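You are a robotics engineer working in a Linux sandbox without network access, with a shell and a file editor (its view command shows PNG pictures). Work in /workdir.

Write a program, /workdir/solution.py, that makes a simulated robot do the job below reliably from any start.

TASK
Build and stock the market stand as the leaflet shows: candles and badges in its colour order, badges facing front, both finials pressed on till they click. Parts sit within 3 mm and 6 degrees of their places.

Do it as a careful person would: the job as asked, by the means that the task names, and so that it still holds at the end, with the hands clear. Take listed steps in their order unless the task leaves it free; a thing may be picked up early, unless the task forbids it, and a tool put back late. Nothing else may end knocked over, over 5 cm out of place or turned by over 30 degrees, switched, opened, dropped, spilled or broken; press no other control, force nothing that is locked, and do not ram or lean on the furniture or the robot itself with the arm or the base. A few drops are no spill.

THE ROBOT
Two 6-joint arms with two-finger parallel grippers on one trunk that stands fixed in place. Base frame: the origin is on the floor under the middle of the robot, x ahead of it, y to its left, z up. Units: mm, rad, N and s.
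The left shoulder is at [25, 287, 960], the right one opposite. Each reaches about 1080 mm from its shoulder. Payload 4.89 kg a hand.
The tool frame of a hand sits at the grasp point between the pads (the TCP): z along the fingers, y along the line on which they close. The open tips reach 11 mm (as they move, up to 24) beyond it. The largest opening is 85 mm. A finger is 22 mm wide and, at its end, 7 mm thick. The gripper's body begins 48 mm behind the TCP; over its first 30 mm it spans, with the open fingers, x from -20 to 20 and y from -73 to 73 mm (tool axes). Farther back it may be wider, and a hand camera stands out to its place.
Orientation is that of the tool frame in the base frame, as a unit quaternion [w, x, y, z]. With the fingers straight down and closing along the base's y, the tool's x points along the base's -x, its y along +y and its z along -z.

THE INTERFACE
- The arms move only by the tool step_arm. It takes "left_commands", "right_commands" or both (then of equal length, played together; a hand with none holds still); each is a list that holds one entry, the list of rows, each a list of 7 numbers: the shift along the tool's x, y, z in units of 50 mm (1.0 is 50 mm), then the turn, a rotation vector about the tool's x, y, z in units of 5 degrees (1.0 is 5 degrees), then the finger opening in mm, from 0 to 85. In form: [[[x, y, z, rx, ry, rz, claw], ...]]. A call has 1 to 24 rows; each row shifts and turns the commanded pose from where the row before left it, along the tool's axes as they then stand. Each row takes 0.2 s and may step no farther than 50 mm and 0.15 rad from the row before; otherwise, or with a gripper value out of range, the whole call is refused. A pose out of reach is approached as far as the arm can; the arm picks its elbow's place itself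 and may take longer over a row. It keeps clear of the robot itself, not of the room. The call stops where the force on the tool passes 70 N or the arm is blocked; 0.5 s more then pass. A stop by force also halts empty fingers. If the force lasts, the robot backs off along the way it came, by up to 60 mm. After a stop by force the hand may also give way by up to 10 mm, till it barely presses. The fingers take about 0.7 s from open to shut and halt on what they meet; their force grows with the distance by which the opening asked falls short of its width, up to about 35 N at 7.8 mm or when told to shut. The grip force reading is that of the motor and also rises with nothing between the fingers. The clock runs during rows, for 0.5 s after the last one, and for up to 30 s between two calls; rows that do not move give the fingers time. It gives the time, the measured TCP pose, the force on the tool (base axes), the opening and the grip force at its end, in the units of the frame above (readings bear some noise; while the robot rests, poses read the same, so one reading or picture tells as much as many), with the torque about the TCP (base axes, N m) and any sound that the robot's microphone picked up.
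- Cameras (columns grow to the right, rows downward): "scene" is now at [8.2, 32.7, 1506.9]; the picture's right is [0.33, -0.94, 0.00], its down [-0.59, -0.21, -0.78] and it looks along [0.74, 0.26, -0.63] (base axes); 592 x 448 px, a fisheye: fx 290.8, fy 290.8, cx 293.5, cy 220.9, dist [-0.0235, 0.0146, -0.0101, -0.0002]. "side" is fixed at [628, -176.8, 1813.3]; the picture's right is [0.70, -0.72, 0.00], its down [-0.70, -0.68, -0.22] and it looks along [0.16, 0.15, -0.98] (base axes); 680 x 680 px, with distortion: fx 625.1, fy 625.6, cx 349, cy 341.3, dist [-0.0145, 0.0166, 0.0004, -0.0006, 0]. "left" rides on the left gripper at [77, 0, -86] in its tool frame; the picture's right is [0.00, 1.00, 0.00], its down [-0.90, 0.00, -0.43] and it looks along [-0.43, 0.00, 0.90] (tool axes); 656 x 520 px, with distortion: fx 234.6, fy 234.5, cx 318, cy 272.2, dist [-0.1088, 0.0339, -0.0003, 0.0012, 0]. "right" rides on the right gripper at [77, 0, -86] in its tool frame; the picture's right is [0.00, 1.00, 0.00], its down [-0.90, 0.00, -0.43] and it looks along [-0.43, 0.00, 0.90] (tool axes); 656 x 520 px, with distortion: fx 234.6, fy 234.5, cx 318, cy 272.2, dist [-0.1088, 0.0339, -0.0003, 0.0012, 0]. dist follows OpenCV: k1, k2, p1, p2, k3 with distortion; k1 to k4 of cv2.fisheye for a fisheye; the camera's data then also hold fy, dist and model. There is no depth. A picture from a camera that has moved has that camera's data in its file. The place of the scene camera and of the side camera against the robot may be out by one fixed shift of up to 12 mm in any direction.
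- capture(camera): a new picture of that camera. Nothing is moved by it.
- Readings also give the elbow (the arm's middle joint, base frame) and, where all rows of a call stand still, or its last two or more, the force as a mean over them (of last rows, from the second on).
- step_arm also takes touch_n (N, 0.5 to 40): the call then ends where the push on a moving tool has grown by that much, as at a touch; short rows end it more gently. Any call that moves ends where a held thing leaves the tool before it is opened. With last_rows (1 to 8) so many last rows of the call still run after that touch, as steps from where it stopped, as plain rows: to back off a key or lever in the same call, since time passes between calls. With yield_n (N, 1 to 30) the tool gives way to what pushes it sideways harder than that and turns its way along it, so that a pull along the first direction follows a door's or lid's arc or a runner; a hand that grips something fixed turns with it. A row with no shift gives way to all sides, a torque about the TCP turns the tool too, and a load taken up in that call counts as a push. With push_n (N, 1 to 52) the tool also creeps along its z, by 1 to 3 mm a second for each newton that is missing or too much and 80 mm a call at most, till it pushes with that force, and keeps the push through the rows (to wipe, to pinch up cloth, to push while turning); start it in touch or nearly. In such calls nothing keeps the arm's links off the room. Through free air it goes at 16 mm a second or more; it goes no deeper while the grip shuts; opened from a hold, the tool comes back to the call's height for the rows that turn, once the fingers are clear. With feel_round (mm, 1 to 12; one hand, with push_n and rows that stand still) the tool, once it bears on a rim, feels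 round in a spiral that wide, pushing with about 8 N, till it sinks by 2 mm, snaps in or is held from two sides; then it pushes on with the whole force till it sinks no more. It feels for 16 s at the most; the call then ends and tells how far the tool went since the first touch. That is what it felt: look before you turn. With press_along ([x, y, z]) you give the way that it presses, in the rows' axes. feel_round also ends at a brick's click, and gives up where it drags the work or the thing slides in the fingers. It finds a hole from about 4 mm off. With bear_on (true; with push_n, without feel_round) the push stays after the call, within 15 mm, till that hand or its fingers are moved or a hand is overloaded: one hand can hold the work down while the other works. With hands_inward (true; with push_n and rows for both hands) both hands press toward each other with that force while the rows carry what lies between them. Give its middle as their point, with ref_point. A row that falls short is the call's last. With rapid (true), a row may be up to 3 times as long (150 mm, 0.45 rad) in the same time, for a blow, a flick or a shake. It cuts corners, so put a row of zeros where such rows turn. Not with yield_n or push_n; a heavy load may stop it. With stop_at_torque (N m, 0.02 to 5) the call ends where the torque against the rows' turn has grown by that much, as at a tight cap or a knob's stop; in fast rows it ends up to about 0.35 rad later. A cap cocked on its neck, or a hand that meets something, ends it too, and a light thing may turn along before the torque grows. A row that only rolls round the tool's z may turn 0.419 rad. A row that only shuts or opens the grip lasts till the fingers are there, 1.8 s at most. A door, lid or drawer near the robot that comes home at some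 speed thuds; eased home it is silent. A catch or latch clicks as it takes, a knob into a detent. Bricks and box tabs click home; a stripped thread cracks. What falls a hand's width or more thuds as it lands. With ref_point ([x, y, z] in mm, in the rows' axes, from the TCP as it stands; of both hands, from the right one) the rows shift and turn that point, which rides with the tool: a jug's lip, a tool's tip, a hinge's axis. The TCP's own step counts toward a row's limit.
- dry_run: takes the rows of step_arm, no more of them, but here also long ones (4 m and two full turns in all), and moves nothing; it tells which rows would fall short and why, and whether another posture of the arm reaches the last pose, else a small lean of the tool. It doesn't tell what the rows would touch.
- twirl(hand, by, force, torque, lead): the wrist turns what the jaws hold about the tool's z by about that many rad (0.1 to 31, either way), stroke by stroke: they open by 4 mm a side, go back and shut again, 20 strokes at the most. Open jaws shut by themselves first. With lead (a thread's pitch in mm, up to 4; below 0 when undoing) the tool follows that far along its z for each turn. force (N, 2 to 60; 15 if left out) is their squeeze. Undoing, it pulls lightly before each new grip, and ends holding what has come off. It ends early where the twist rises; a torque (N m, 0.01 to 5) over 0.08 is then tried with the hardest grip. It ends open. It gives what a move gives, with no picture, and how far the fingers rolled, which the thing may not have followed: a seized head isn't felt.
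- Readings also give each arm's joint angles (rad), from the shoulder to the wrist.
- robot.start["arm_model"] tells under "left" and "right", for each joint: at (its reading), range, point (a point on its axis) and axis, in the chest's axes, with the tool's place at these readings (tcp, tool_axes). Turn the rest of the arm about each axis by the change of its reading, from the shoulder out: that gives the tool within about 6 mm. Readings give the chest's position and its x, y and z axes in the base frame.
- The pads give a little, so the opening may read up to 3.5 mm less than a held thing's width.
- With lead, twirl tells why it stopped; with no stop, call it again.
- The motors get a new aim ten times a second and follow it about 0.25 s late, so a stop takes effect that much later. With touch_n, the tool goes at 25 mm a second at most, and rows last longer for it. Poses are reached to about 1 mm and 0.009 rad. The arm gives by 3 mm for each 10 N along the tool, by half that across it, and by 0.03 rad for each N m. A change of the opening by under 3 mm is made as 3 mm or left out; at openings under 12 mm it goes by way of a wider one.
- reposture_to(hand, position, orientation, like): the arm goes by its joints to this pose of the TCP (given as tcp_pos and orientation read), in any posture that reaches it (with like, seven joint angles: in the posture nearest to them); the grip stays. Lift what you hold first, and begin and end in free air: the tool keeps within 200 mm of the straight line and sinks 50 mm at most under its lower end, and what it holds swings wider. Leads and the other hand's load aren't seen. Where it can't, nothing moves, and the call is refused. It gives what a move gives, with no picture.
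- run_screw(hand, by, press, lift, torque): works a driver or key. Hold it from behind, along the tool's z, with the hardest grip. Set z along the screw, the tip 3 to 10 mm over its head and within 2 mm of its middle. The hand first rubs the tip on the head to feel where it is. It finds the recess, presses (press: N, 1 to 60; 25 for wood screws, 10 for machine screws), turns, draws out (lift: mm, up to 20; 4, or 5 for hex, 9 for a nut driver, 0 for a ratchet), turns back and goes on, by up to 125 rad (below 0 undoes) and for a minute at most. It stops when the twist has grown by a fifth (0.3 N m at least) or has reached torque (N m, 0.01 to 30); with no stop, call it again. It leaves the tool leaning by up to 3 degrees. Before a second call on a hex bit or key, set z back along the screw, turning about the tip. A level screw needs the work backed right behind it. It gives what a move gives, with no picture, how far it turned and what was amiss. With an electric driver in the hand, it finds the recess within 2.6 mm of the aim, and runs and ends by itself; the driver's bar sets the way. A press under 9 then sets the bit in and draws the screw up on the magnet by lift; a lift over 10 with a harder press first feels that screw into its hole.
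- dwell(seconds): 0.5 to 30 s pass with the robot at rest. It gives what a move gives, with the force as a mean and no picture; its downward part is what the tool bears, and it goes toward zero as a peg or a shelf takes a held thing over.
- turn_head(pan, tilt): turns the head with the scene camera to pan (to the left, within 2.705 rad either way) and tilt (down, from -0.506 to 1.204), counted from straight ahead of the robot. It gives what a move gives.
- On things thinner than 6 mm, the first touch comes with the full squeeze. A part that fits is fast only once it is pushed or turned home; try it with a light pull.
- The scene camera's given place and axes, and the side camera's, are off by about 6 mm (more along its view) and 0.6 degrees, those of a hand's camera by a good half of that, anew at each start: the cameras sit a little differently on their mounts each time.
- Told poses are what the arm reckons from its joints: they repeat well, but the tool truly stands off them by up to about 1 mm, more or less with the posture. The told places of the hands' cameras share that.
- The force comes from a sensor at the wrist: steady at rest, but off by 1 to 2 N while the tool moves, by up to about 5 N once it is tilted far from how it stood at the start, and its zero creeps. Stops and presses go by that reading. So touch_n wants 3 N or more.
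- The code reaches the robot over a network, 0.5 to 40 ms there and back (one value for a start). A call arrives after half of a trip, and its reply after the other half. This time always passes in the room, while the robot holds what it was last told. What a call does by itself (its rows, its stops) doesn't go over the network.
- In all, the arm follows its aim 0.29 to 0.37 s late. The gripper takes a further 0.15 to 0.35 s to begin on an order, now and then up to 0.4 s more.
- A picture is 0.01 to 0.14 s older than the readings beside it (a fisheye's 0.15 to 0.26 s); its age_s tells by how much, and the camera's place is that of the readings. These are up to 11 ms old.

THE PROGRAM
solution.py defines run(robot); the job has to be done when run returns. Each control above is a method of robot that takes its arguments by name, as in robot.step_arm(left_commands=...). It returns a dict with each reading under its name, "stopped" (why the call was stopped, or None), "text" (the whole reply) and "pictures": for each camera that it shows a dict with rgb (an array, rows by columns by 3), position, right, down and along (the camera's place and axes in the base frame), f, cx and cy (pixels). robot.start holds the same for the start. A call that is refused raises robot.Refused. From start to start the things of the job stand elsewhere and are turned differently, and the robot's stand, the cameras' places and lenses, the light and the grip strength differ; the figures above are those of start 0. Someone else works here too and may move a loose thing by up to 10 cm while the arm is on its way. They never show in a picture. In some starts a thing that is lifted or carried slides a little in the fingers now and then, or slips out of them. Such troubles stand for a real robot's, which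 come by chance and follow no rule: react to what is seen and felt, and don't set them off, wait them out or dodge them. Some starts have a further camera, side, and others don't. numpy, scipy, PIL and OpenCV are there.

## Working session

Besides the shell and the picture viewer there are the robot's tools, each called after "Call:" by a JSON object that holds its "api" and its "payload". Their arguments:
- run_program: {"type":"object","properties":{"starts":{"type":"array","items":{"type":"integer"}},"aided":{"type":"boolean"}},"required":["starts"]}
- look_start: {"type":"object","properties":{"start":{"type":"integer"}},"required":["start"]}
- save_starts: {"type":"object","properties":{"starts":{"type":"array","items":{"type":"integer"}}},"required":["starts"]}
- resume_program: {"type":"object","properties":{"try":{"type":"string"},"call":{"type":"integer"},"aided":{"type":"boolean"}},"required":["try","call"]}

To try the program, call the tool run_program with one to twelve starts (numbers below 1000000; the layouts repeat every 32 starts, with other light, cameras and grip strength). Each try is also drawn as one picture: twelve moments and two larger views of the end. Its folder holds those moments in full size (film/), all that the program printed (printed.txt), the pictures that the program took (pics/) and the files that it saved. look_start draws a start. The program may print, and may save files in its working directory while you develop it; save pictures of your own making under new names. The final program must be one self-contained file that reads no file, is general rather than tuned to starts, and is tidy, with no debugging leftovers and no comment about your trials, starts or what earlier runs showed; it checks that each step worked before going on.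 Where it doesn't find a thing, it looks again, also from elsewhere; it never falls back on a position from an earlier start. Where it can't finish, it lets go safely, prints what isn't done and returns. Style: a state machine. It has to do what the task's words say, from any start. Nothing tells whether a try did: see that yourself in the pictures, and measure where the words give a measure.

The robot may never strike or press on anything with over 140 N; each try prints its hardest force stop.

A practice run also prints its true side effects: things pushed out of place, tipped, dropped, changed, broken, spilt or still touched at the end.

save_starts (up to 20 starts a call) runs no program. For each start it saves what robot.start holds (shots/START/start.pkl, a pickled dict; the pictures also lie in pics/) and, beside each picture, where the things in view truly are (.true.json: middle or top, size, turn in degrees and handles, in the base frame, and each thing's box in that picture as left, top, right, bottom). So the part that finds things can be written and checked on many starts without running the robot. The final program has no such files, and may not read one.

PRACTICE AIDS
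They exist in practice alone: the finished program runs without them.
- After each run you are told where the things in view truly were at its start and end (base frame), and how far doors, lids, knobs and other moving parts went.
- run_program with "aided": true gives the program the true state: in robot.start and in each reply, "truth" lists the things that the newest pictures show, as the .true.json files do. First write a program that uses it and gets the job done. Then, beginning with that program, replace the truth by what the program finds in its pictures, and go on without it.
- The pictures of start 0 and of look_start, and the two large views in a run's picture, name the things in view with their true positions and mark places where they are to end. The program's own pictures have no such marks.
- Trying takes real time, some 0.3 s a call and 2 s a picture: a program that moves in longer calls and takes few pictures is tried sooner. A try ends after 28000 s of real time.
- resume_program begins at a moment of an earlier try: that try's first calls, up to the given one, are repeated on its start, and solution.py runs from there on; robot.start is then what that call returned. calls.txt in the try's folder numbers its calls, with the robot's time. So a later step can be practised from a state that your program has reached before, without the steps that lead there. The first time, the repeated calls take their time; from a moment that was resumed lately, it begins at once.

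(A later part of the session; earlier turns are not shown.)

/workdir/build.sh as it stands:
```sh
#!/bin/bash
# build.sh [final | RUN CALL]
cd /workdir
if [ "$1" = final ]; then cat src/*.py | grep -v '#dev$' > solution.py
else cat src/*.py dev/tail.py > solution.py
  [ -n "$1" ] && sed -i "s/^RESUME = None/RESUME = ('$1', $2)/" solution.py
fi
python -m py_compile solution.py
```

```bash
cd /workdir; sed -n 1,380p src/g_job.py
```

```text
# ---------------------------------------------------------------------------
# The job
# ---------------------------------------------------------------------------

BADGE_COLOURS = ("orange", "green", "blue", "purple")
CANDLE_COLOURS = ("red", "yellow", "green", "purple")
BADGE_SPOTS = [(-101 + 12 * i, 58.5 - i, 0) for i in ROW]       # on the leaflet, in the picture of the finished stand
CANDLE_SPOTS = [(103.6 + 26.9 * i, 31, 0) for i in ROW]         # and in the one from above

# Poses to look over the table from: position, yaw and tilt.
TOURS = {
    "right": [((860, -290, 1000), 0, 0), ((880, -240, 980), 0, 20), ((900, -20, 950), 0, 45),
              ((870, 10, 1000), 0, 20), ((790, 10, 1000), 0, 0)],
    "left": [((800, 320, 1000), 0, 0), ((900, 320, 980), 0, 10)],
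}
DETOURS = [(0, 0, 0), (-20, 40, 20), (20, -40, 10), (-50, 0, 40)]       # shifts of the tours for further looks
LOOK_HEIGHT = 920.0

MAX_SLIDES, MAX_MISHAPS = 7, 9


class Step:
    """A place on the base or the tray, the part that belongs there, and the steps whose parts carry it."""

    def __init__(self, kind, colour, root, place, supports=()):
        self.kind, self.colour, self.root, self.place, self.supports = kind, colour, root, place, supports
        self.ledges = (TRAY_TOP - place[2, 3],) if root.kind == "tray" else HANDLING[kind].ledges
        self.depth = self.ledges[0]
        self.part, self.proud, self.clicked, self.presses = None, False, False, 0

    def __str__(self):
        return f"{self.colour} {self.kind}"

    def carrier(self):
        if not self.supports:
            return self.root
        return self.supports[0].part if len(self.supports) == 1 else self.supports[0].part.parent

    def seat(self):
        """Where the part has to go, as its supports really stand."""
        if not self.supports:
            return self.root.world() @ self.place
        x, y, z = self.place[:3, 3]
        first, last = self.supports[0], self.supports[-1]
        xs = (x - 50, x + 50) if first is last else (first.place[0, 3], last.place[0, 3])
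        left, right = [carry(support.part.world() @ inverse(support.place), (at, y, z + self.depth))
                       for support, at in zip((first, last), xs)]
        yaw = np.degrees(np.arctan2(*(right - left)[1::-1]))
        return at_height(pose((left + right) / 2), TABLE_Z + z) @ turn(EZ, yaw)


def leaflet_steps(base, badges, candles):
    sides = [Step("side", "brown", base, shift(x, 0, 8) @ turn(EZ, 90)) for x in (-125, 125)]
    lower = Step("candle shelf", "pink", base, shift(0, -30, 56), sides)
    upper = Step("badge shelf", "teal", base, shift(0, 30, 92), sides)
    posts = [Step("post", "amber", base, shift(x, 30, 93), [upper]) for x in (-100, 100)]
    sign = Step("sign", "cream", base, shift(0, 30, 174), posts)
    return (sides + [lower, upper]
            + [Step("badge", colour, base, shift(44 * i, 30, 95), [upper]) for colour, i in zip(badges, ROW)]
            + [Step("candle", colour, base, shift(54 * i, -30, 20), [lower]) for colour, i in zip(candles, ROW)]
            + posts + [sign] + [Step("finial", "red", base, shift(x, 30, 211), [sign]) for x in (-100, 100)])


class Job:
    """The state machine. Each state is a method that returns the next one; a Trouble leads to recover."""

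    def __init__(self, robot):
        self.refused = robot.Refused
        self.hands = [Hand(robot, "left"), Hand(robot, "right")]
        self.left, self.right = self.hands
        self.things, self.parts, self.steps, self.views = [], [], [], []
        self.hand = self.base = self.tray = self.leaflet = self.tray_places = self.room_at = self.area = None
        self.step = self.plan = self.goal = self.lost = None
        self.slides, self.mishaps, self.misses = 0, 0, []

    def run(self):
        state = self.survey
        while state:
            try:
                log("state", state.__name__, quiet=True)  #dev
                state = state()
            except (Trouble, self.refused) as trouble:
                print(f"{self.step or 'at the start'}: {trouble}")
                log("TROUBLE", state.__name__, trouble)  #dev
                state = None if state == self.give_up else self.recover

    # ----- moving -----

    def other_hand(self, hand):
        return self.right if hand is self.left else self.left

    def use(self, hand):
        """Park the other arm, so that this one has the table to itself."""
        if hand is not self.hand:
            self.park(self.other_hand(hand))
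            self.hand = hand

    def park(self, hand):
        self.travel(hand, tool_pose((470, 460 * hand.sign, 1050)))

    def travel(self, hand, goal):
        for T in route(hand, goal, self.things):
            if (distance(T, hand.tool) > 1.5 or angle(T, hand.tool) > 1) and not hand.go(T, 32 if hand.load else 45):
                raise Trouble(f"the {hand.name} arm was stopped: {hand.stopped}")
        if distance(goal, hand.tool) > 8:
            raise Trouble(f"the {hand.name} arm fell short")

    def withdraw(self):
        """Open the fingers and draw them off the part."""
        hand = self.hand
        hand.grip(self.plan.grip.opening)
        goal = hand.within_reach(pose(way_out(hand.tool) * (self.plan.clear + 10)) @ hand.tool)
        hand.glide((goal - hand.tool)[:3, 3], 15)

    def draw_out(self, height):
        """Raise the held part gently out of what it sits in. Where that comes along, set it back: False."""
        hand, start = self.hand, self.hand.tool
        pressed = hand.force[2] - hand.free_force[2]
        if pressed > 3:
            hand.rise(pressed / STIFFNESS)
        for aside in (1, -2, 2, -1):
            free = hand.rise(start[2, 3] + height - hand.tool[2, 3], 3.5, touch_n=4.5)
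            log("draw", round(hand.tool[2, 3] - start[2, 3], 1), hand.force - hand.free_force, quiet=free)  #dev
            if hand.force[2] < hand.free_force[2] - 4.5:
                break
            if free:
                return True
            hand.glide(0.7 * aside * hand.tool[:3, 1])
        hand.glide((start - hand.tool)[:3, 3], 3.0, touch_n=10)
        return False

    # ----- looking -----

    def look_from(self, hand, T):
        """A view from the pose T, or from as little over it as is safe."""
        self.use(hand)
        obstacles = obstacles_of([thing for thing in self.things if thing is not hand.load])
        tools = [hand.within_reach(shift(z=z) @ T) for z in range(0, 200, 15)]
        self.travel(hand, next((T for T in tools if is_clear(hand, T, obstacles)), tools[-1]))
        return hand.look()

    def tour(self, hand):
        detour = pose(DETOURS[self.mishaps % len(DETOURS)])
        return [self.look_from(hand, detour @ tool_pose(*stop)) for stop in TOURS[hand.name]]

    def circle(self, hand, thing, yaws, height):
        """Views of a thing, from this height or as little more as is safe, with the hand turned by each of the yaws."""
        views, sample = [], next(view for view in self.views if view.hand is hand)
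        obstacles = obstacles_of([other for other in self.things if other is not hand.load])
        for yaw in yaws:
            for z in np.arange(height, 1130, 30):
                over = at_height(pose(thing.middle()), z) @ turn(EZ, yaw)
                tools = [hand.within_reach(over @ tool_pose((x, y, 0), 0, tilt))
                         for x in (-40, 0, 40) for y in (-50, 0, 50) for tilt in (0, 20)]
                tools = [T for T in tools if hand.strain(T) < np.inf and is_clear(hand, T, obstacles)]
                if tools:
                    views.append(self.look_from(hand, max(tools, key=lambda T: sample.moved_to(T).coverage(thing))))
                    break
        return views

    def step_aside(self):
        """A view from beside where the hand is, which shows the face of what it has just let go."""
        hand, obstacles = self.hand, obstacles_of(self.things)
        tools = [hand.within_reach(shift(z=z) @ hand.tool @ shift(y=y)) for z in (0, 20, 40, 80) for y in (-50, 50)]
        return self.look_from(hand, next((T for T in tools if is_clear(hand, T, obstacles)), hand.tool))

    def find(self, kind, colour, views, z, yaws, spread, play=SETTLED):
        (score, T), = ColourMap(views).places(SHAPES[kind].marks, shift(z=z), yaws, 1)
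        thing = Thing(kind, colour, T, play)
        fit(views, {thing: spread}, self.things, (12, 8, 4, 2))
        log("find", kind, round(score, 2), thing.pose[:3, 3], round(yaw_of(thing.pose), 1), round(lean_of(thing.pose), 1), round(agreement(views, [thing], self.things), 2))  #dev
        if score < 0.4:
            raise Trouble(f"the {kind} is not to be seen")
        self.things.append(thing)
        return thing

    def find_again(self, root):
        """Look at the base or the tray from above, and find it also where it has been moved."""
        before = root.pose  #dev
        views = self.circle(self.hand, root, (0,), 980 + 25 * (self.mishaps % 3))
        if track(views, root, self.things) < 0.8:
            views += self.circle(self.hand, root, (-45, 45), 1020)
            seek_moved(views, root, self.things)
            if track(views, root, self.things) < 0.5:
                raise Trouble(f"the {root.kind} is not to be seen")
        log("again", root.kind, root.pose[:3, 3], round(yaw_of(root.pose), 1), tw(before, root.pose), len(views), round(agreement(views, [root], self.things), 2))  #dev

    def fill_tray(self, views):
        def add(kind, colour, T):
            part = Thing(kind, colour, T)
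            part.seat(self.tray.pose @ T, self.tray)
            self.tray_places[part] = T
            self.parts.append(part)
            self.things.append(part)
            return part

        for x in (35, 90):
            add("side", "brown", shift(x, 70, 4) @ turn(EZ, 90))
        for x in (-90, -30):
            add("post", "amber", shift(x, 115, 5))
        for kind, y, colours in (("badge", -120, BADGE_COLOURS), ("candle", -55, CANDLE_COLOURS)):
            row = [add(kind, None, shift(58 * i, y, 4)) for i in ROW]
            table = [[presence(views, Thing(kind, colour, part.world()), []) for colour in colours] for part in row]
            order, lead = best_order(np.array([table]), colours)
            log(kind, order, round(lead, 2))  #dev
            if lead < 0.1:
                raise Trouble(f"the {kind}s in the tray cannot be told apart")
            for part, colour in zip(row, order):
                part.colour = colour
        on_tray = ColourMap(views, self.things, around(self.tray.pose[:2, 3], 130))
        for score, T in on_tray.places(SHAPES["finial"].marks, shift(z=TABLE_Z + TRAY_TOP), [0], 2):
            log("finial", round(score, 2), (inverse(self.tray.pose) @ T)[:3, 3])  #dev
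            finial = add("finial", "red", inverse(self.tray.pose) @ T)
            finial.home, finial.play = None, UPRIGHT
            del self.tray_places[finial]
            fit(views, {finial: finial.play}, self.things, (8, 4, 2))

    def spot(self):
        """Look at the part that is to be taken, and bring its pose up to date."""
        part, view = self.plan.part, self.hand.look()
        before = part.world()  #dev
        agreed = track([view], part.lineage()[-1], self.things)
        log("spot", tw(before, part.world()), round(agreed, 2), edge_count([view], [part], self.things), round(presence([view], part, self.things), 2), quiet=agreed > 0.7 and distance(before, part.world()) < 2.5)  #dev
        if agreed < 0.5 or is_missing([view], part, self.things):
            raise Trouble(f"the {part.kind} is not where it was")
        self.hand.trust(view)

    def sight(self):
        """Look at the held part and at its seat, and bring both up to date."""
        hand, root, view = self.hand, self.step.root, self.hand.look()
        before = hand.load.pose, root.pose  #dev
        track_load([view], hand.load, self.things)
        agreed = track([view], root, self.things)
        log("sight part", tw(before[0], hand.load.pose), edge_count([view], [hand.load], self.things), "root", tw(before[1], root.pose)[[0, 1, 5]], round(agreed, 2))  #dev
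        if agreed < 0.5:
            raise Trouble(f"the {root.kind} is not where it was")
        hand.trust(view)
        return view

    # ----- states: getting ready -----

    def survey(self):
        """Find the base, the tray and the leaflet, and learn how the right hand's camera sits."""
        self.things, self.parts, self.tray_places = [], [], {}
        for hand in self.hands:
            hand.claw, hand.mount = 20.0, hand.told_mount
        self.views = views = self.tour(self.right)
        self.base = self.find("base", "wood", views, TABLE_Z, FULL_TURN, ON_TABLE)
        self.tray = self.find("tray", "wood", views, TABLE_Z, FULL_TURN, ON_TABLE)
        self.leaflet = self.find("leaflet", "cream", views[1:3], TABLE_Z, np.arange(-150, -30, 3.0), LEANING)
        views += self.circle(self.right, self.base, (-60, 75), 950)
        self.calibrate([self.base, self.tray])
        self.fill_tray(views)
        return self.survey_rack

    def calibrate(self, things):
        fit(self.views, dict.fromkeys(things, ON_TABLE), self.things, (10, 6, 3, 2, 2), calibrate=True)
        errors = [outline_errors([view], [thing], self.things) for view in self.views for thing in things]
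        log("calibrate", self.base.pose[:3, 3], round(yaw_of(self.base.pose), 2), [round((e < 1.2).mean(), 2) for e in errors if len(e) > 200])  #dev
        if any(np.percentile(each, 35) > 1.2 for each in errors if len(each) > 200):
            raise Trouble("the pictures do not agree with each other")

    def survey_rack(self):
        """Learn how the left hand's camera sits, and find the shelves and the sign."""
        views = self.tour(self.left)
        self.views = self.views + views
        views += self.circle(self.left, self.base, (0, -75, 60), 950)
        self.views += views[len(TOURS["left"]):]
        self.calibrate([self.base])
        for kind, colour in (("candle shelf", "pink"), ("badge shelf", "teal"), ("sign", "cream")):
            self.parts.append(self.find(kind, colour, views, RACK_Z, HALF_TURN, ON_RACK, LOOSE))
        colours = ColourMap(self.views, self.things)
        self.room_at, self.area = colours.room_around(self.base), colours.table_area()
        log("area", np.array(self.area).ravel())  #dev
        return self.read_leaflet

    def read_leaflet(self):
        (badges, sure_a), (candles, sure_b) = [
            max((read_row(view, self.leaflet, spots, colours) for view in self.views), key=lambda found: found[1])
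            for spots, colours in ((BADGE_SPOTS, BADGE_COLOURS), (CANDLE_SPOTS, CANDLE_COLOURS))]
        log("leads", round(sure_a, 2), round(sure_b, 2), badges, candles)  #dev
        if min(sure_a, sure_b) < 0.1:
            raise Trouble("the colours on the leaflet are not clear")
        print(f"The leaflet shows the badges {', '.join(badges)} and the candles {', '.join(candles)}.")
        self.steps, self.mishaps = leaflet_steps(self.base, badges, candles), 0
        return self.make_room

    def parts_for(self, step):
        return [part for part in self.parts
                if (part.kind, part.colour) == (step.kind, step.colour) and self.base not in part.lineage()]

    def make_room(self):
        """Draw the bare base to where the arms reach all its places, if they do so badly where it lies."""
        demands = [(self.parts_for(step)[0], step.place) for step in self.steps
                   if step.kind in ("side", "badge", "finial") and abs(step.place[0, 3]) > 50]
        found = self.slides < MAX_SLIDES and plan_slide(self.base, demands, self.hands, self.things, self.room_at)
        if not found:
            return self.choose
        self.plan, self.goal = found
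        log("slide to", self.goal[:3, 3], round(yaw_of(self.goal)), self.plan.hand.name, round(self.plan.cost, 1))  #dev
        return self.approach

    def slide(self):
        hand, base = self.hand, self.base
        grip = inverse(base.pose) @ hand.tool
        hand.follow([T @ grip for T in slide_path(base.pose, self.goal)[1:]], touch_n=25)
        log("slid", hand.stopped, hand.force, hand.opening, twist_between(self.goal @ grip, hand.tool)[:3])  #dev
        drawn = hand.tool @ inverse(grip)
        base.pose = shift(*drawn[:2, 3], TABLE_Z) @ turn(EZ, yaw_of(drawn))
        self.slides += 1
        self.withdraw()
        self.find_again(base)
        return self.make_room

    # ----- states: taking a part -----

    def stopovers(self, part):
        """Steps that put a part into one of the tray's free places for its kind, either way round."""
        return [Step(part.kind, part.colour, self.tray, place @ turn(EZ, yaw))
                for other, place in self.tray_places.items() if other.kind == part.kind and other.parent is not self.tray
                for yaw in ((0, 180) if part.kind in ("side", "badge") else (0,))]

    def best_plan(self, parts, steps):
        """The cheapest plan that brings one of the parts to the seat of one of the steps, with that step."""
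        plans = [(plan_move(part, part.world(), step.seat(), self.hands, self.things), step)
                 for part in parts for step in steps]
        return min(((plan, step) for plan, step in plans if plan), key=lambda one: one[0].cost, default=(None, self.step))

    def choose(self):
        """Plan the next step. A fallen part may have to go by way of the tray, or be laid down afresh."""
        self.step = step = next((step for step in self.steps if not step.part), None)
        self.plan = self.goal = None
        if not step:
            return self.inspect
        if self.mishaps > MAX_MISHAPS:
            return self.give_up
        self.plan, _ = self.best_plan(self.parts_for(step), [step])
        part = next((part for part in self.parts_for(step) if not part.parent), None)
        if part and not self.plan:
            stopovers = [other for other in self.stopovers(part)
                         if plan_move(part, other.seat(), step.seat(), self.hands, self.things)]
            self.plan, self.step = self.best_plan([part], stopovers)
        if part and not self.plan:
            goals = [step.seat()] + [other.seat() for other in stopovers]
            self.plan, self.goal = plan_turn_over(part, goals, self.hands, self.things, self.room_at)
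        if not self.plan:
            self.lost = part
            return self.nudge
        log("==", str(self.step), self.plan.hand.name, tool_angles(self.plan.grip.pose).round(), round(self.plan.cost, 1), self.step.root.kind if self.goal is None else self.goal[:3, 3])  #dev
        return self.approach

    def nudge(self):
        """Drag a part that no grip can take clear of what hems it in, with the shut fingers on its top."""
        found = self.lost and plan_nudge(self.lost, self.hands, self.things, self.area)
        if found:
            hand, T, drag = found
            self.use(hand)
            hand.claw = 0.0
            self.travel(hand, hand.within_reach(shift(z=30) @ T))
            if hand.go(shift(z=5) @ T, 5.0, touch_n=4):
                hand.rise(-10, 1.5, touch_n=4)
            log("nudge", hand.name, tool_angles(T).round(), drag, (hand.tool - T)[:3, 3], hand.force)  #dev
            hand.glide(drag, 4.0, touch_n=10)
            hand.rise(30, 10)
            self.lost.pose = pose(drag / 2) @ self.lost.pose
        raise Trouble("no grip reaches both the part and its place")

    def grip_pose(self, short=0.0):
        """The tool's pose for the grip, or that far short of it. A part in a seat is taken as the seat has it."""
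        part = self.plan.part
        T = (part.world() if part.home is None else part.parent.world() @ part.home) @ self.plan.pick_turn
        return pose(way_out(T @ self.plan.grip.pose) * short) @ T @ self.plan.grip.pose

    def approach(self):
        hand, over = self.plan.hand, self.grip_pose(self.plan.clear)
        self.use(hand)
        hand.claw = self.plan.grip.opening
        self.travel(hand, hand.within_reach(at_height(over, max(LOOK_HEIGHT, over[2, 3]))))
        self.spot()
        return self.descend
```

```bash
cd /workdir; sed -n 381,720p src/g_job.py; cat dev/tail.py; cat drop.sh
```

```text
    def descend(self):
        hand = self.hand
        if not (hand.go(self.grip_pose(self.plan.clear), 25) and hand.go(self.grip_pose(6), touch_n=6)):
            raise Trouble("the fingers met something")
        self.spot()
        hand.free_force = hand.force
        hand.go(self.grip_pose(3), touch_n=4)
        hand.glide((self.grip_pose() - hand.tool)[:3, 3], 2.0, touch_n=4)
        if self.plan.grip.grounded and not hand.bears():
            hand.rise(-4, 1.0, touch_n=3.5)
        log("at grip", twist_between(self.grip_pose(), hand.tool)[:3], hand.stopped, hand.force, quiet=not hand.stopped)  #dev
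        return self.grasp

    def grasp(self):
        hand, plan = self.hand, self.plan
        held, before = inverse(hand.tool) @ plan.part.world() @ plan.pick_turn, hand.force
        hand.grip(0.0)
        log("grasp", hand.opening, hand.force - before, twist_between(inverse(plan.grip.pose), held)[:3])  #dev
        if not -4 < hand.opening - plan.grip.width < 2:
            raise Trouble("the fingers did not close on the part")
        if plan.part is self.base:
            return self.slide
        hand.take(plan.part, plan.grip.squared(held))
        return self.lift

    def lift(self):
        if not self.draw_out(18):
            self.hand.let_go()
            raise Trouble("the part does not come free")
        if self.goal is not None:
            return self.set_down
        return self.bring if self.plan.grip in HANDLING[self.plan.part.kind].grips else self.show

    def show(self):
        """Hold the part up before the other hand's camera, which sees from the side how it lies in the fingers."""
        hand, other, part = self.hand, self.other_hand(self.hand), self.plan.part
        self.travel(hand, tool_pose((560, 20 * hand.sign, 1060)))
        views = [hand.look()]
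        other.claw = 20.0
        self.travel(other, tool_pose((575, 140 * other.sign, 1055), 0, 0, -35 * other.sign))
        views.append(other.look())
        self.park(other)
        before = part.pose  #dev
        hand.take(part, part.pose)
        track_load(views, part, self.things)
        part.home, part.play = part.pose, np.minimum(part.play, 0.4)
        log("show", tw(before, part.pose), [edge_count([view], [part], self.things) for view in views], views[1].wobble[:3])  #dev
        return self.replan

    # ----- states: seating it -----

    def seated_tool(self, height):
        """The tool's pose with the held part this high over its seat."""
        return shift(z=height) @ self.step.seat() @ self.plan.seat_turn @ inverse(self.plan.part.pose)

    def seat_axes(self):
        return self.step.seat() @ self.plan.seat_turn

    def offset(self):
        """The held part's position from its seat, in the axes that it will have there."""
        return (inverse(self.seat_axes()) @ self.plan.part.world())[:3, 3]

    def bring(self):
        """Carry the part over all that stands on the base, and see that the base is still there."""
        hand, step = self.hand, self.step
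        low = step.depth + SAG
        high = top_of([thing for thing in self.things if step.root in thing.lineage()]) + SAG - step.seat()[2, 3]
        for height in (high, low) if high > low + 12 else (low,):
            self.travel(hand, hand.within_reach(self.seated_tool(height)))
            self.sight()
        self.misses = []
        return self.gauge

    def hover(self, aside, height):
        """Shift the held part to this place over its seat."""
        for _ in range(2):
            miss = (self.seat_axes() @ pose((*aside, height)) - self.plan.part.world())[:3, 3]
            if np.hypot(*miss[:2]) > 0.45 or abs(miss[2]) > 1.5:
                self.hand.glide(miss)

    def sink(self, force, floors, beyond=4.5):
        """Lower the held part till it bears with the force, or is held up when a little beyond one of the floors."""
        hand = self.hand
        for floor in floors:
            now = self.offset()[2]
            heights = np.arange(floor - beyond, now - 0.5, 1.5)
            heights = np.r_[heights[heights < floor + 6], heights[heights >= floor + 6][::2]][::-1]
            if len(heights):
                hand.follow([shift(z=height - now) @ hand.tool for height in heights], touch_n=force)
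                log("sink", force, self.offset(), "TOUCH" if hand.stopped else "", hand.force - hand.free_force, quiet=not hand.bears())  #dev
                if hand.bears():
                    break
        return self.offset()[2]

    def rest_on_rim(self):
        """Take the held part to be level and at the height of the rim of its seat."""
        part, tool = self.plan.part, self.hand.tool
        swing = np.cross(part.pose[:3, 2], tool[2, :3])[1]
        part.pose = pose(PAD_MIDDLE) @ pose(axes=spin(swing * EY)) @ pose(-PAD_MIDDLE) @ part.pose
        part.home = part.pose = inverse(tool) @ shift(z=self.step.depth - self.offset()[2]) @ part.world()

    def gauge(self):
        """Rest the part on the rim of its seat. That levels it and tells its height, so a look shows the rest."""
        hand, part, step = self.hand, self.plan.part, self.step
        beside = HANDLING[part.kind].beside
        aside = pose(self.seat_axes()[:3, :2] @ (beside or (0, 0)))
        height = max(self.offset()[2], step.depth + 4) if beside else step.depth + 8
        while hand.strain(aside @ self.seated_tool(height)) == np.inf and height > step.depth + 8:
            height -= 4
        if not hand.go(aside @ self.seated_tool(height), touch_n=8):
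            raise Trouble("the part met something")
        hand.free_force = hand.force
        if not beside or self.sink(8, (step.depth,), 8.0) < step.depth - 6:
            self.sight()
            return self.insert
        before = part.pose  #dev
        self.rest_on_rim()
        view = self.sight()
        self.rest_on_rim()
        fit([view], {part: part.play * (1, 1, 0.05, 1, 0.1, 1)}, self.things, (6, 3, 2))
        part.home = part.pose
        log("gauge", tw(before, part.pose), "off", tw(self.seat_axes(), part.world()), edge_count([view], [part], self.things))  #dev
        return self.insert

    def insert(self):
        """Lower the part into its seat; where it lands on a ledge, hop round till it goes on.

        A part that spans two supports and lands on one dips onto the other, which then goes along with the hops.
        """
        hand, step, hop = self.hand, self.step, self.step.depth + 2.5
        hand.sounds = ""
        hand.rise(hop + 0.5 - self.offset()[2])
        if angle(hand.tool, self.seated_tool(0)) > 0.4:
            hand.go(pose(self.seat_axes()[:3, :2] @ likeliest_spot(self.misses)) @ self.seated_tool(hop + 0.5))
        dip = 5.0 if len(step.supports) > 1 else 1.5
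        for _ in range(8 if len(step.supports) > 1 else 4):
            self.hover(likeliest_spot(self.misses), hop)
            height = self.sink(9, (*step.ledges, 0))
            if height < (6.5 if step.kind == "finial" else min(step.ledges) / 4):
                return self.settle
            self.misses.append(self.offset()[:2])
            ledge = min(step.ledges, key=lambda level: abs(level - height))
            if not ledge - dip < height < ledge + 1.5:
                break
            hop = min(ledge + 2.5, height + 4)
        if len(self.misses) >= 8 + 4 * self.mishaps or not self.draw_out(max(step.depth - height, 0) + 4 + 2 * dip):
            raise Trouble("the part does not go in")
        return self.gauge

    def settle(self):
        """Push a finial on as far as the fingers' hold allows."""
        if self.step.kind == "finial" and "snap" not in self.hand.sounds:
            self.sink(16, (0,))
        self.step.clicked = "snap" in self.hand.sounds
        return self.release

    def release(self):
        part, step = self.plan.part, self.step
        step.proud = self.offset()[2] > 2.2
        self.hand.let_go()
        part.seat(step.seat(), step.carrier())
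        step.part, step.presses = part, 0
        self.withdraw()
        return self.verify

    def lose(self, step, why):
        """Take it that a step's part is no longer in its seat."""
        self.lost, step.part = step.part, None
        self.lost.lay(self.lost.world())
        raise Trouble(why)

    def verify(self):
        """See that the part sits in its place; press it down where that is in doubt or where it has to click."""
        step, part, view = self.step, self.step.part, self.step_aside()
        if track([view], step.root, self.things) < 0.5:
            raise Trouble(f"the {step.root.kind} is not where it was")
        log("verify", tw(step.seat(), part.world()), edge_count([view], [part], self.things), round(presence([view], part, self.things, -1), 2))  #dev
        if is_missing([view], part, self.things):
            self.lose(step, "the part did not stay in its seat")
        doubtful = step.proud or agreement([view], [part], self.things) < 0.5
        if step.presses < (2 if step.kind == "finial" and not step.clicked else 1 if doubtful else 0):
            return self.press_down
        if step.root is self.base:
            self.mishaps = 0
        return self.choose

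    def press_down(self):
        """Press on top of the part with the shut fingers, which also tells how high it stands."""
        step = self.step
        step.presses += 1
        step.part.seat(step.seat(), step.carrier())
        hand, T = plan_press(step.part, self.hands, self.things)
        self.use(hand)
        hand.claw, hand.sounds = 0.0, ""
        self.travel(hand, hand.within_reach(shift(z=step.depth + 8) @ T))
        view = hand.look()
        track([view], step.root, self.things)
        hand.trust(view)
        T = plan_press(step.part, [hand], self.things)[1]
        if hand.go(shift(z=5) @ T, 3.0, touch_n=4):
            hand.rise(-10, 1.5, touch_n=4)
        log("on top", hand.name, tool_angles(T), (hand.tool - T)[:3, 3], hand.force)  #dev
        for force in (28, 40, 52) if step.kind == "finial" else (10,):
            if "snap" not in hand.sounds and hand.tool[2, 3] > T[2, 3] - 4:
                hand.press(force)
                log("press", force, (hand.tool - T)[:3, 3], hand.force)  #dev
        height = hand.tool[2, 3] - T[2, 3]
        hand.rise(30, 10)
        hand.grip(30.0)
        step.clicked |= "snap" in hand.sounds
        if abs(height) > 3.5 and not step.clicked:
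            self.lose(step, "the part does not sit right")
        step.proud = False
        return self.verify

    # ----- states: putting things right, and ending -----

    def recover(self):
        """Draw the hand clear, look where things are now, and go on from there."""
        hand, plan, step = self.hand, self.plan, self.step
        self.mishaps += 1
        if self.mishaps > MAX_MISHAPS:
            return self.give_up
        if not self.steps:
            return self.survey
        if hand.load and self.goal is not None:
            return self.set_down
        if hand.load:
            sunk = step.depth + 9 - self.offset()[2]
            if sunk > 2 and np.hypot(*self.offset()[:2]) < 10 and not self.draw_out(sunk):
                return self.release
            self.find_again(step.root)
            return self.show
        if plan and hand is plan.hand and distance(hand.tool, self.grip_pose()) < plan.clear:
            self.withdraw()
        if plan and plan.part is not self.base and not step.part:
            self.lost = plan.part
        self.find_again(self.base)
        if self.lost:
            return self.search
        if step and step.part:
            return self.verify
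        return self.choose if self.steps[0].part else self.make_room

    def replan(self):
        """Go on with the held part. Where its seat has got out of reach, put it into the tray or onto the table."""
        hand, part = self.hand, self.plan.part
        handling, obstacles = HANDLING[part.kind], obstacles_of([thing for thing in self.things if thing is not part])
        for step in [self.step] + self.stopovers(part):
            tools, strains = handling.strains(hand, step.seat(), inverse(part.pose))
            cost, i = roomiest(hand, tools, strains, self.plan.grip.width + 4, obstacles)
            if cost < np.inf:
                self.step, self.plan.seat_turn = step, handling.turns[i]
                return self.bring
        if not self.find_resting_place():
            raise Trouble("the seat is out of reach")
        return self.set_down

    def find_resting_place(self):
        """Make a free place on the table the goal for the held part, if the hand reaches one."""
        hand, part = self.hand, self.hand.load
        stance = pose(axes=spin(np.cross(hand.tool[:3, 2], -EZ)) @ part.world()[:3, :3])
        rests = resting_poses(part, [stance], part.middle(), self.things, self.room_at)
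        self.goal = next((T for T in rests if hand.strain(T @ inverse(part.pose)) < np.inf), None)
        self.plan.seat_turn = np.eye(4)
        return self.goal is not None

    def set_down(self):
        """Lay the held part on the table at the goal."""
        hand = self.hand
        T = self.goal @ self.plan.seat_turn @ inverse(hand.load.pose)
        self.travel(hand, hand.within_reach(shift(z=SAG) @ T))
        if hand.go(shift(z=4) @ T, 3.5, touch_n=5):
            hand.rise(-8, 1.5, touch_n=5)
        self.lost, self.mishaps = hand.load, self.mishaps + 1
        hand.let_go()
        self.withdraw()
        return self.search

    def views_round(self, part, height):
        hand = self.left if part.middle()[1] > 60 else self.right
        hand.claw = 20.0
        return self.circle(hand, part, (0, -65, 65), height)

    def search(self):
        """Look for a part that is not where it was taken to be: round its old place, then all over the table."""
        part, step, self.plan, self.goal = self.lost, self.step, None, None
        if distance(part.world(), self.tray.pose) < 260:
            self.use(self.right)
            self.find_again(self.tray)
        views = self.views_round(part, 960)
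        track(views, part, self.things)
        log("search", part.middle(), round(presence(views, part, self.things), 2), edge_count(views, [part], self.things))  #dev
        if presence(views, part, self.things) < 0.7 or agreement(views, [part], self.things) < 0.85:
            if not seek_part(views, part, self.things, self.area):
                views = self.tour(self.left) + self.tour(self.right)
                if not seek_part(views, part, self.things, self.area):
                    raise Trouble("the part is not to be seen")
            if not seek_part(views + self.views_round(part, 880), part, self.things, around(part.middle(), 60)):
                raise Trouble("the part is not where it seemed to be")
            log("found", part.middle(), part.world()[:3, 2], part.world()[:3, 1])  #dev
        self.lost = None
        if part in self.tray_places and is_at(part, self.tray.pose @ self.tray_places[part]):
            part.seat(self.tray.pose @ self.tray_places[part], self.tray)
        elif is_at(part, step.seat()):
            part.seat(step.seat(), step.carrier())
            step.part, step.proud, step.presses = part, True, 0
            return self.verify
        return self.choose if self.steps[0].part or not part.parent else self.make_room

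    def inspect(self):
        """Look the finished stand over; a part that is no longer in its place is fetched again."""
        views = self.circle(self.hand, self.base, (0, -60, 60), 1000)
        if track(views, self.base, self.things) < 0.5:
            raise Trouble("the stand is not where it was")
        log("inspect", [(round(float(presence(views, s.part, self.things)), 1), round(agreement(views, [s.part], self.things), 1)) for s in self.steps])  #dev
        for self.step in self.steps:
            if is_missing(views, self.step.part, self.things):
                self.lose(self.step, "the part is no longer in its seat")
        self.step = None
        return self.finish

    def finish(self):
        for hand in self.hands:
            self.park(hand)
        loose = [str(step) for step in self.steps if step.kind == "finial" and not step.clicked]
        print(f"Not done: no click was heard from {len(loose)} finial(s)." if loose else "The stand is built and stocked.")

    def give_up(self):
        """Say what is left, lay down what is held, and draw the arms back."""
        print("Not done:", ", ".join(str(step) for step in self.steps if not step.part) or "the last check")
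        if self.hand and self.hand.load and self.find_resting_place():
            self.set_down()
        for hand in self.hands:
            self.park(hand)


def run(robot):
    Job(robot).run()


# ---- dev harness ----
import pickle, os, time, traceback, glob
np.set_printoptions(suppress=True, precision=1, linewidth=250)
LOG = []
CLOCK = {'calls': 0, 't': 0.0, 'pics': 0}
def log(*a, quiet=False):
    LOG.append(f"[{CLOCK['calls']} {CLOCK['t']:.0f}s p{CLOCK['pics']}] " + ' '.join(str(x) for x in a).replace('np.float64', ''))
    if OFFLINE: print(LOG[-1]) if not quiet or OFFLINE > 1 else None
    else:
        with open('log.txt', 'a') as f: f.write(('. ' if quiet else '') + LOG[-1] + '\n')
def tw(A, B):
    t = twist_between(A, B); return np.r_[t[:3], np.degrees(t[3:])]
def extra(text):
    return ' | '.join(l for l in text.split('\n') if not l.startswith(('t:', 'left_', 'right_', 'chest', 'head', 'left joints allow', 'right joints allow')) and 'as much as was asked' not in l and 'stops so far' not in l)
def edge_count(*a):
    e = outline_errors(*a); return int((e < 1.2).sum()), len(e)
OFFLINE = 0
class Recorder:
    def __init__(s, robot, past=None, upto=0):
        s.robot, s.past, s.upto, s.i = robot, past, upto, 0
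        s.Refused = getattr(robot, 'Refused', RuntimeError)
        s.start = past[0] if past else robot.start
        s.file, s.part = open('record.pkl', 'wb') if robot else None, 0
        s.dump(s.start)
    def dump(s, x):
        if s.file:
            if s.file.tell() > 35e6: s.part += 1; s.file = open(f'record{s.part}.pkl', 'wb')
            pickle.dump(pack(x), s.file); s.file.flush()
    def __getattr__(s, name):
        def call(**k):
            replay = s.past and s.i + 1 < len(s.past) and (CLOCK['calls'] < s.upto or not s.robot)
            if replay:
                s.i += 1; r = s.past[s.i]
                if r['call'] != name: raise SystemError(f"replay wants {name}, has {r['call']} at {CLOCK}")
                r = unpack(r)
            elif not s.robot: raise SystemError('end of record')
            else:
                r = dict(getattr(s.robot, name)(**k)); r['call'] = name; r['args'] = k
            s.dump(r)
            CLOCK['pics'] += name == 'capture'; CLOCK['calls'] += 1
            CLOCK['t'] = r.get('t', CLOCK['t'])
            if name != 'capture' and extra(r['text']): log('>', extra(r['text']))
            return r
        return call
def pack(r):
    r = dict(r); r['pictures'] = {k: dict(p, rgb=p['rgb'] if isinstance(p['rgb'], bytes) else cv2.imencode('.png', np.asarray(p['rgb']), [16, 1])[1].tobytes()) for k, p in r.get('pictures', {}).items()}
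    return r
def unpack(r):
    r = dict(r); r['pictures'] = {k: dict(p, rgb=cv2.imdecode(np.frombuffer(p['rgb'], np.uint8), 1)) for k, p in r.get('pictures', {}).items()}
    return r
def load_record(name):
    out = []
    for path in sorted(glob.glob(f'/workdir/runs/{name}/record*.pkl')):
      with open(path, 'rb') as f:
        try:
            while True: out.append(pickle.load(f))
        except EOFError: pass
    out[0] = unpack(out[0])
    return out
RESUME = None
DROPS = None
class DropJob(Job):
    def __init__(s, robot):
        Job.__init__(s, robot)
        s.chance = np.random.default_rng(int(np.asarray(robot.start['pictures']['left']['rgb'], np.int64).sum()))
        s.drops = [int(s.chance.choice(d)) for d in DROPS[0]]; s.shows = [int(s.chance.choice(d)) for d in DROPS[2]]; log('DROPS', s.drops, s.shows); s.all = None
    def bring(s):
        s.all = s.all or list(s.steps)
        i = s.all.index(s.step) if s.step in s.all else -1
        if i in s.drops:
            s.drops.remove(i); hand = s.hand
            up, over, _ = route(hand, hand.within_reach(s.seated_tool(s.step.depth + SAG)), s.things)
            h = s.chance.uniform(0.3, 1) * (up[2, 3] - hand.tool[2, 3])
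            if s.chance.random() < 0.25: hand.go(up); L = hand.line(up, over); hand.follow(L[:1 + int(s.chance.random() * len(L) * .5)])
            else: hand.rise(h)
            log('DROP', str(s.step), round(h), hand.load.middle()); hand.grip(s.plan.grip.width + 5); hand.let_go(); hand.send(np.zeros((5, 6)))
            raise Trouble('dev drop')
        if i in s.shows:
            s.shows.remove(i); return s.show
        return Job.bring(s)
    def give_up(s):
        step = next((t for t in s.steps if not t.part), None)
        if not step or step.kind not in ('badge', 'candle', 'finial'): return Job.give_up(s)
        log('SKIP', str(step)); print('SKIP', step); s.steps.remove(step); s.mishaps = 0
        if s.hand.load and s.find_resting_place(): s.set_down()
        if s.hand.load: return None
        s.lost = None
        if s.plan and s.hand is s.plan.hand and distance(s.hand.tool, s.grip_pose()) < s.plan.clear: s.withdraw()
        return s.choose
    def choose(s):
        if sum(1 for t in s.steps if t.part) >= DROPS[1]: return s.finish
        return Job.choose(s)
def run(robot):
    t0 = time.time()
    r = Recorder(robot, load_record(RESUME[0]), RESUME[1]) if RESUME else Recorder(robot)
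    try: (DropJob if DROPS else Job)(r).run()
    except Exception: log(traceback.format_exc()); print(traceback.format_exc()[-400:])
    print(CLOCK, round(time.time() - t0), round(time.process_time()))
#!/bin/bash
# drop.sh 'DROPS' : practice build that opens the fingers on chosen parts
cd /workdir; ./build.sh; sed -i "s/^DROPS = None/DROPS = $1/" solution.py; grep -n "^DROPS" solution.py
```

```bash
cd /workdir; ./build.sh final; grep -nE "log\(|edge_count|tw\(|#dev" solution.py | head; wc -l solution.py; python -m pyflakes solution.py 2>&1 | head; cat dev/ed.py; cat /tmp/fake.py | head -80
```

```text
2237 solution.py
python3.13: No module named pyflakes
def edit(p,*pairs):
    p='/workdir/src/'+p; s=open(p).read()
    for a,b in pairs:
        assert s.count(a)==1,(p,a,s.count(a)); s=s.replace(a,b)
    open(p,'w').write(s)
def between(p,a,b,new):
    p='/workdir/src/'+p; s=open(p).read(); i=s.index(a); j=s.index(b,i) if b else len(s); open(p,'w').write(s[:i]+new+s[j:])
# dry check with survey pictures: nearest recorded picture per capture
exec(open('/workdir/dev/lib.py').read()); exec(open('/workdir/dev/tail.py').read()); OFFLINE=1
st,sh=pickle.load(open('/workdir/runs/007_start5/shots.pkl','rb'))
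class Fake:
    start=st; Refused=KeyError
    def __init__(s):
        s.r=dict(st); s.T={}
        for n in('left','right'): s.T[n]=Hand(s,n).tool
    def step_arm(s,**k):
        for n in s.T:
            if n+'_commands' in k:
                rows=k[n+'_commands'][0]; assert len(rows)<=24
                for r in rows:
                    assert np.linalg.norm(r[:3])<=1 and np.linalg.norm(r[3:6])*np.radians(5)<=.15
                    s.T[n]=s.T[n]@pose(np.array(r[:3])*50,spin(np.radians(np.array(r[3:6])*5)))
                x,y,z,w=Rotation.from_matrix(s.T[n][:3,:3]).as_quat(); s.r[n+'_tcp_pos']=s.T[n][:3,3]; s.r[n+'_orientation']=[w,x,y,z]; s.r[n+'_opening']=r[6] or J.plan.grip.width
        s.r['heard']='snap'; return s.r
    def capture(s,camera):
        p=min([x for x in sh if x['cam']==camera],key=lambda x:distance(x['tool'],s.T[camera])+3*angle(x['tool'],s.T[camera]))
        return {'pictures':{camera:p}}
Hand.trust=lambda s,v:None
_t=track
track=lambda *a:(_t(*a) and 0) or 1
presence_=presence
J=Job(Fake())
rl=J.read_leaflet
def rl2():
    global presence,track,track_load,refit,fit,agreement
    agreement=presence=lambda *a,**k:1; track=lambda *a:1; track_load=refit=fit=lambda *a:None
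    return rl()
J.read_leaflet=rl2; J.run()
```

Call:
{"api": "run_program", "payload": {"starts": [158,159]}}

```text
start 158: the program ran to its end; ended at 801 s after 571 calls; force stops 0; side effects: none; picture: runs/016_start158/film.png
truly, at the start (base frame, mm): stall stand base middle [797.0, 118.0, 750.0], turned 37.0 degrees; stepped side middle [881.0, -254.0, 794.0], turned -93.0 degrees; stepped side middle [878.0, -308.0, 794.0], turned -93.0 degrees; badge shelf middle [800.0, 390.0, 762.0], turned 0.0 degrees; candle shelf middle [800.0, 480.0, 762.0], turned 0.0 degrees; badge card middle [691.0, -180.0, 772.0], turned -93.0 degrees; badge card middle [686.0, -296.0, 772.0], turned -93.0 degrees; badge card middle [694.0, -123.0, 772.0], turned -93.0 degrees; badge card middle [689.0, -238.0, 772.0], turned -93.0 degrees; stall candle middle [756.0, -242.0, 786.0], turned -93.0 degrees; stall candle middle [762.0, -126.0, 786.0], turned -93.0 degrees; stall candle middle [753.0, -300.0, 786.0], turned -93.0 degrees; stall candle middle [759.0, -184.0, 786.0], turned -93.0 degrees; sign post middle [932.0, -131.0, 809.0], turned -93.0 degrees; sign post middle [929.0, -191.0, 809.0], turned -93.0 degrees; stall sign middle [800.0, 315.0, 774.0], turned 0.0 degrees
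truly, at the end (base frame, mm): stall stand base middle [737.0, 24.0, 750.0], turned -3.0 degrees; stepped side middle [862.0, 18.0, 798.0], turned -3.0 degrees; stepped side middle [612.0, 31.0, 798.0], turned -3.0 degrees; badge shelf middle [739.0, 55.0, 838.0], turned -3.0 degrees; candle shelf middle [736.0, -6.0, 802.0], turned -3.0 degrees; badge card middle [672.0, 54.0, 863.0], turned -3.0 degrees; badge card middle [716.0, 52.0, 863.0], turned -3.0 degrees; badge card middle [760.0, 50.0, 863.0], turned -3.0 degrees; badge card middle [804.0, 47.0, 863.0], turned -3.0 degrees; stall candle middle [655.0, -2.0, 802.0], turned -32.0 degrees; stall candle middle [710.0, -4.0, 802.0], turned -3.0 degrees; stall candle middle [763.0, -8.0, 802.0], turned -2.0 degrees; stall candle middle [817.0, -10.0, 802.0], turned -33.0 degrees; sign post middle [839.0, 50.0, 896.0], turned -78.0 degrees; sign post middle [639.0, 60.0, 896.0], turned -93.0 degrees; stall sign middle [739.0, 55.0, 932.0], turned -3.0 degrees
The leaflet shows the badges blue, orange, purple, green and the candles yellow, purple, green, red.
The stand is built and stocked.

start 159: the program ran to its end; ended at 829 s after 609 calls; force stops 0; side effects: none; picture: runs/016_start159/film.png
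truly, at the start (base frame, mm): stall stand base middle [739.0, 56.0, 750.0], turned -139.0 degrees; stepped side middle [900.0, -290.0, 794.0], turned -90.0 degrees; stepped side middle [900.0, -345.0, 794.0], turned -90.0 degrees; badge shelf middle [795.0, 332.0, 762.0], turned -1.0 degrees; candle shelf middle [797.0, 422.0, 762.0], turned -1.0 degrees; badge card middle [707.0, -226.0, 772.0], turned -90.0 degrees; badge card middle [707.0, -342.0, 772.0], turned -90.0 degrees; badge card middle [707.0, -168.0, 772.0], turned -90.0 degrees; badge card middle [707.0, -284.0, 772.0], turned -90.0 degrees; stall candle middle [775.0, -284.0, 786.0], turned -90.0 degrees; stall candle middle [775.0, -168.0, 786.0], turned -90.0 degrees; stall candle middle [775.0, -342.0, 786.0], turned -90.0 degrees; stall candle middle [775.0, -226.0, 786.0], turned -90.0 degrees; sign post middle [945.0, -165.0, 809.0], turned -90.0 degrees; sign post middle [945.0, -225.0, 809.0], turned -90.0 degrees; stall sign middle [794.0, 257.0, 774.0], turned -1.0 degrees
truly, at the end (base frame, mm): stall stand base middle [679.0, 56.0, 750.0], turned -90.0 degrees; stepped side middle [679.0, 181.0, 798.0], turned -90.0 degrees; stepped side middle [681.0, -69.0, 798.0], turned -90.0 degrees; badge shelf middle [710.0, 56.0, 838.0], turned -90.0 degrees; candle shelf middle [649.0, 56.0, 802.0], turned -90.0 degrees; badge card middle [705.0, 121.0, 863.0], turned -90.0 degrees; badge card middle [706.0, 78.0, 863.0], turned -90.0 degrees; badge card middle [706.0, 33.0, 863.0], turned -90.0 degrees; badge card middle [707.0, -11.0, 863.0], turned -90.0 degrees; stall candle middle [649.0, 137.0, 802.0], turned -74.0 degrees; stall candle middle [648.0, 83.0, 802.0], turned -74.0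 degrees; stall candle middle [649.0, 30.0, 802.0], turned -60.0 degrees; stall candle middle [649.0, -24.0, 802.0], turned -75.0 degrees; sign post middle [711.0, -45.0, 896.0], turned -44.0 degrees; sign post middle [709.0, 156.0, 896.0], turned -44.0 degrees; stall sign middle [710.0, 55.0, 932.0], turned -90.0 degrees
The leaflet shows the badges blue, orange, purple, green and the candles yellow, purple, green, red.
The stand is built and stocked.
```

```bash
cd /workdir; cp solution.py /tmp/final_016.py; cp -r src /workdir/dev/src_016; ls runs | tail -22; cat dev/dl.py; grep -h "grasp" runs/015*/log.txt | grep -v state | awk '{ if ($5>26 && $5<58) print }' | head -60
```

```text
013_start138
013_start139
013_start140
013_start141
013_start142
013_start143
014_start144
014_start145
014_start146
014_start147
014_start148
014_start149
014_start150
014_start151
015_start152
015_start153
015_start154
015_start155
015_start156
015_start157
016_start158
016_start159
# dl.py RUN [kinds]: what followed each drop, compactly
import sys,re
for run in sys.argv[2:]:
    print('===',run); on=False; out=[]; name=''
    for l in open(f'/workdir/runs/{run}/log.txt'):
        m=re.match(r'(\. )?\[(\d+) \d+s p\d+\] (.*)',l)
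        if not m: continue
        q,n,t=m.groups(); t=re.sub(r'\s+',' ',t).replace('[ ','[').replace(' ]',']'); t=re.sub(r'-?0\.(?!\d)','0',t); t=re.sub(r'\.(?!\d)','',t)
        if t.startswith('DROP '):
            if out: print('; '.join(out))
            name=' '.join(t.split()[1:3]); on=name.split()[1] in sys.argv[1]; out=[f'{n} {name}'] if on else []; continue
        if not on: continue
        if t.startswith('== '):
            if name not in t: on=False; continue
            out.append(f'{n}=='+t[4+len(name):])
        elif t.startswith('found'): out.append(t)
        elif t.startswith('search') and float(t.split(']')[1].split()[0])>.7: out.append('at'+t[6:t.index(']')+1])
        elif t.startswith('at grip'): out.append('ag'+t[7:t.index(']')+1])
        elif t.startswith('grasp'): out.append('g'+t[5:t.index(']')+1])
        elif t.startswith('nudge'): out.append(f'{n} '+t)
        elif 'passed its limit' in t: out.append(f'{n} FORCE')
        elif t.startswith('TROUBLE') and 'dev drop' not in t: out.append('T:'+{'the fingers did':'noclose','no grip reaches':'nogrip','the part slipped':'slip@'+t.split()[1]}.get(' '.join(t.split()[2:5]),' '.join(t.split()[2:])))
        elif t.startswith(('SKIP','gauge','verify')): out.append(t.split()[0])
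    if out: print('; '.join(out))
[157 250s p39] grasp 54.0 [0.4 0.1 0.1] [ 0.5  0.5 -0.2]
[185 288s p45] grasp 54.0 [-0.4 -0.4 -0.7] [ 0.1  0.2 -0.4]
[249 390s p60] grasp 36.1 [-0.2  0.7  3.1] [ 0.3 -2.3  0.1]
[278 438s p65] grasp 36.1 [ 0.1 -0.3  1.2] [-0.4 -3.3  1.1]
[354 563s p82] grasp 36.1 [-0.7  0.1  3.7] [-0.4 -2.7 -0.1]
[383 610s p88] grasp 36.1 [0.5 2.  1.1] [-0.6 -3.1  0.4]
[582 888s p121] grasp 36.1 [-0.6  1.5  3.1] [-0.2 -2.8  0.1]
[611 935s p127] grasp 36.1 [0.2 0.5 1.6] [ 0.3 -2.2  0.9]
[124 192s p28] grasp 54.0 [-0.3  0.   0.2] [-0.  -0.2  0.2]
[152 230s p34] grasp 54.0 [ 0.9  0.6 -0.8] [-0.   0.1  0.1]
[356 601s p99] grasp 36.0 [-0.8  0.6  3.3] [-0.1 -3.4 -0.1]
[386 646s p105] grasp 36.0 [-1.  -0.1  3.5] [-0.3 -3.2 -0.2]
[467 774s p121] grasp 56.1 [-0.1  0.5  3.9] [ 0.4 -4.3 -0.2]
[496 821s p127] grasp 36.0 [-0.7  0.   2.7] [-0.6 -3.  -0.1]
[597 976s p151] grasp 36.0 [-0.6 -0.2  4.2] [ 0.5 -3.1  0.5]
[626 1018s p157] grasp 29.7 [ 1.2 -2.6  7.4] [ 0.  -3.  -0.4]
[650 1054s p164] grasp 36.0 [ 0.1 -2.3  2.8] [-0.3 -3.4 -0. ]
[796 1342s p204] grasp 36.0 [0.  0.2 0.3] [ 0.9 -0.2 -0.5]
[121 179s p28] grasp 54.0 [-1.1  0.1  4.6] [-0.1 -0.1 -0.4]
[148 214s p34] grasp 54.0 [-0.4  0.2 -0.1] [ 0.7 -0.4  0.7]
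[216 328s p51] grasp 36.0 [-0.5 -0.9  4. ] [ 0.  -3.1 -0. ]
[246 372s p57] grasp 36.0 [-0.2  0.1  3. ] [ 0.2 -2.2  0.1]
[389 616s p99] grasp 30.4 [-2.   2.2  7.3] [-0.2 -3.2  0.2]
[415 654s p106] grasp 30.4 [-0.9  2.   8.7] [-0.1 -3.   0.2]
[463 727s p120] grasp 30.4 [-0.9  0.8  7.7] [-0.4 -2.6  0.5]
[492 780s p129] grasp 30.4 [0.4 1.7 7.8] [-0.7 -3.1 -0.2]
[517 817s p136] grasp 30.4 [-2.3  2.   9.4] [-0.8 -3.4 -0.3]
[792 1275s p211] grasp 36.0 [-0.2 -0.1  1.8] [ 0.2 -2.7 -0.3]
[821 1320s p217] grasp 36.0 [0.5 0.  3.2] [-0.1 -2.8  0.3]
[866 1395s p228] grasp 56.0 [-0.3  0.   4.4] [-0.  -3.7  0.1]
[896 1443s p234] grasp 35.6 [ 0.1 -0.1  2.5] [ 0.1 -1.7 -0.2]
[121 177s p28] grasp 54.0 [ 0.7  0.1 -0.9] [ 0.5 -0.5  0.1]
[159 226s p36] grasp 54.0 [0.5 0.3 0.1] [-0.5 -0.3  0.4]
[223 324s p51] grasp 36.0 [-0.5  0.3  2.6] [-0.4 -2.5  0.1]
[252 366s p57] grasp 36.0 [-0.9 -0.4  2.5] [-0.4 -2.3  0.5]
[391 562s p86] grasp 36.0 [-1.4  2.6  4. ] [-0.5 -2.9  0. ]
[421 609s p92] grasp 56.0 [-2.9 -0.3  6.3] [ 1.  -3.8  0.8]
[450 654s p98] grasp 36.0 [-1.   0.2  2.8] [ 0.2 -2.4  0.3]
[673 949s p133] grasp 30.4 [0.1 1.6 8.1] [ 0.4 -2.4 -0.2]
[771 1119s p157] grasp 29.6 [-3.8  0.3  7.9] [-0.2 -2.5  0.3]
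[801 1172s p164] grasp 30.4 [-0.6  0.3  6.5] [ 0.3 -2.5  0.3]
[830 1221s p171] grasp 30.4 [-2.5  3.   8.1] [-0.4 -2.8 -0.1]
[889 1321s p185] grasp 36.0 [0.3 1.  3.3] [-0.3 -2.5 -0.5]
[915 1361s p190] grasp 35.6 [0.1 0.4 1.5] [-0.1 -2.  -0.2]
[1103 1676s p240] grasp 36.0 [ 0.2 -0.3  0.2] [-0.1  3.9 -0.2]
[1130 1717s p246] grasp 36.0 [0.1 0.  0.2] [-0.4 -0.4  0.1]
[138 198s p31] grasp 54.0 [0.5 0.5 0.1] [-0.4  1.1  0.2]
[167 234s p37] grasp 54.0 [ 0.3 -0.3  0. ] [-0.2 -0.6  0.3]
[239 344s p52] grasp 55.9 [-1.7  0.6  5.2] [-0.  -3.5  0.1]
[278 419s p61] grasp 55.6 [-0.7  0.7  6. ] [ 0.4 -3.7 -0.2]
[304 457s p66] grasp 30.0 [2.1 0.9 7.6] [ 0.3 -2.1  0.6]
[327 491s p72] grasp 36.0 [ 0.3 -0.2  2.1] [ 0.2 -2.2 -0.2]
[360 548s p81] grasp 36.0 [-0.1  0.   0.5] [-0.6  0.3  0.1]
[503 734s p102] grasp 36.0 [ 2.4 -0.2  1.9] [-0.1 -2.9 -0.5]
[531 780s p107] grasp 36.0 [-0.2  1.6  2. ] [ 0.4 -3.   0.5]
[639 948s p131] grasp 36.0 [0.8 0.2 3.8] [ 0.4 -2.8  0.2]
[670 998s p137] grasp 36.0 [ 0.6 -0.6  1.8] [ 0.2 -2.3  0.4]
[794 1182s p162] grasp 35.5 [0.  0.4 3.3] [ 0.4 -2.4  0.1]
[825 1235s p168] grasp 36.0 [0.6 0.3 2.2] [-0.2 -1.9 -0.3]
[865 1321s p177] grasp 36.0 [0.2 0.  0.3] [-0.  -0.7 -0.9]
```

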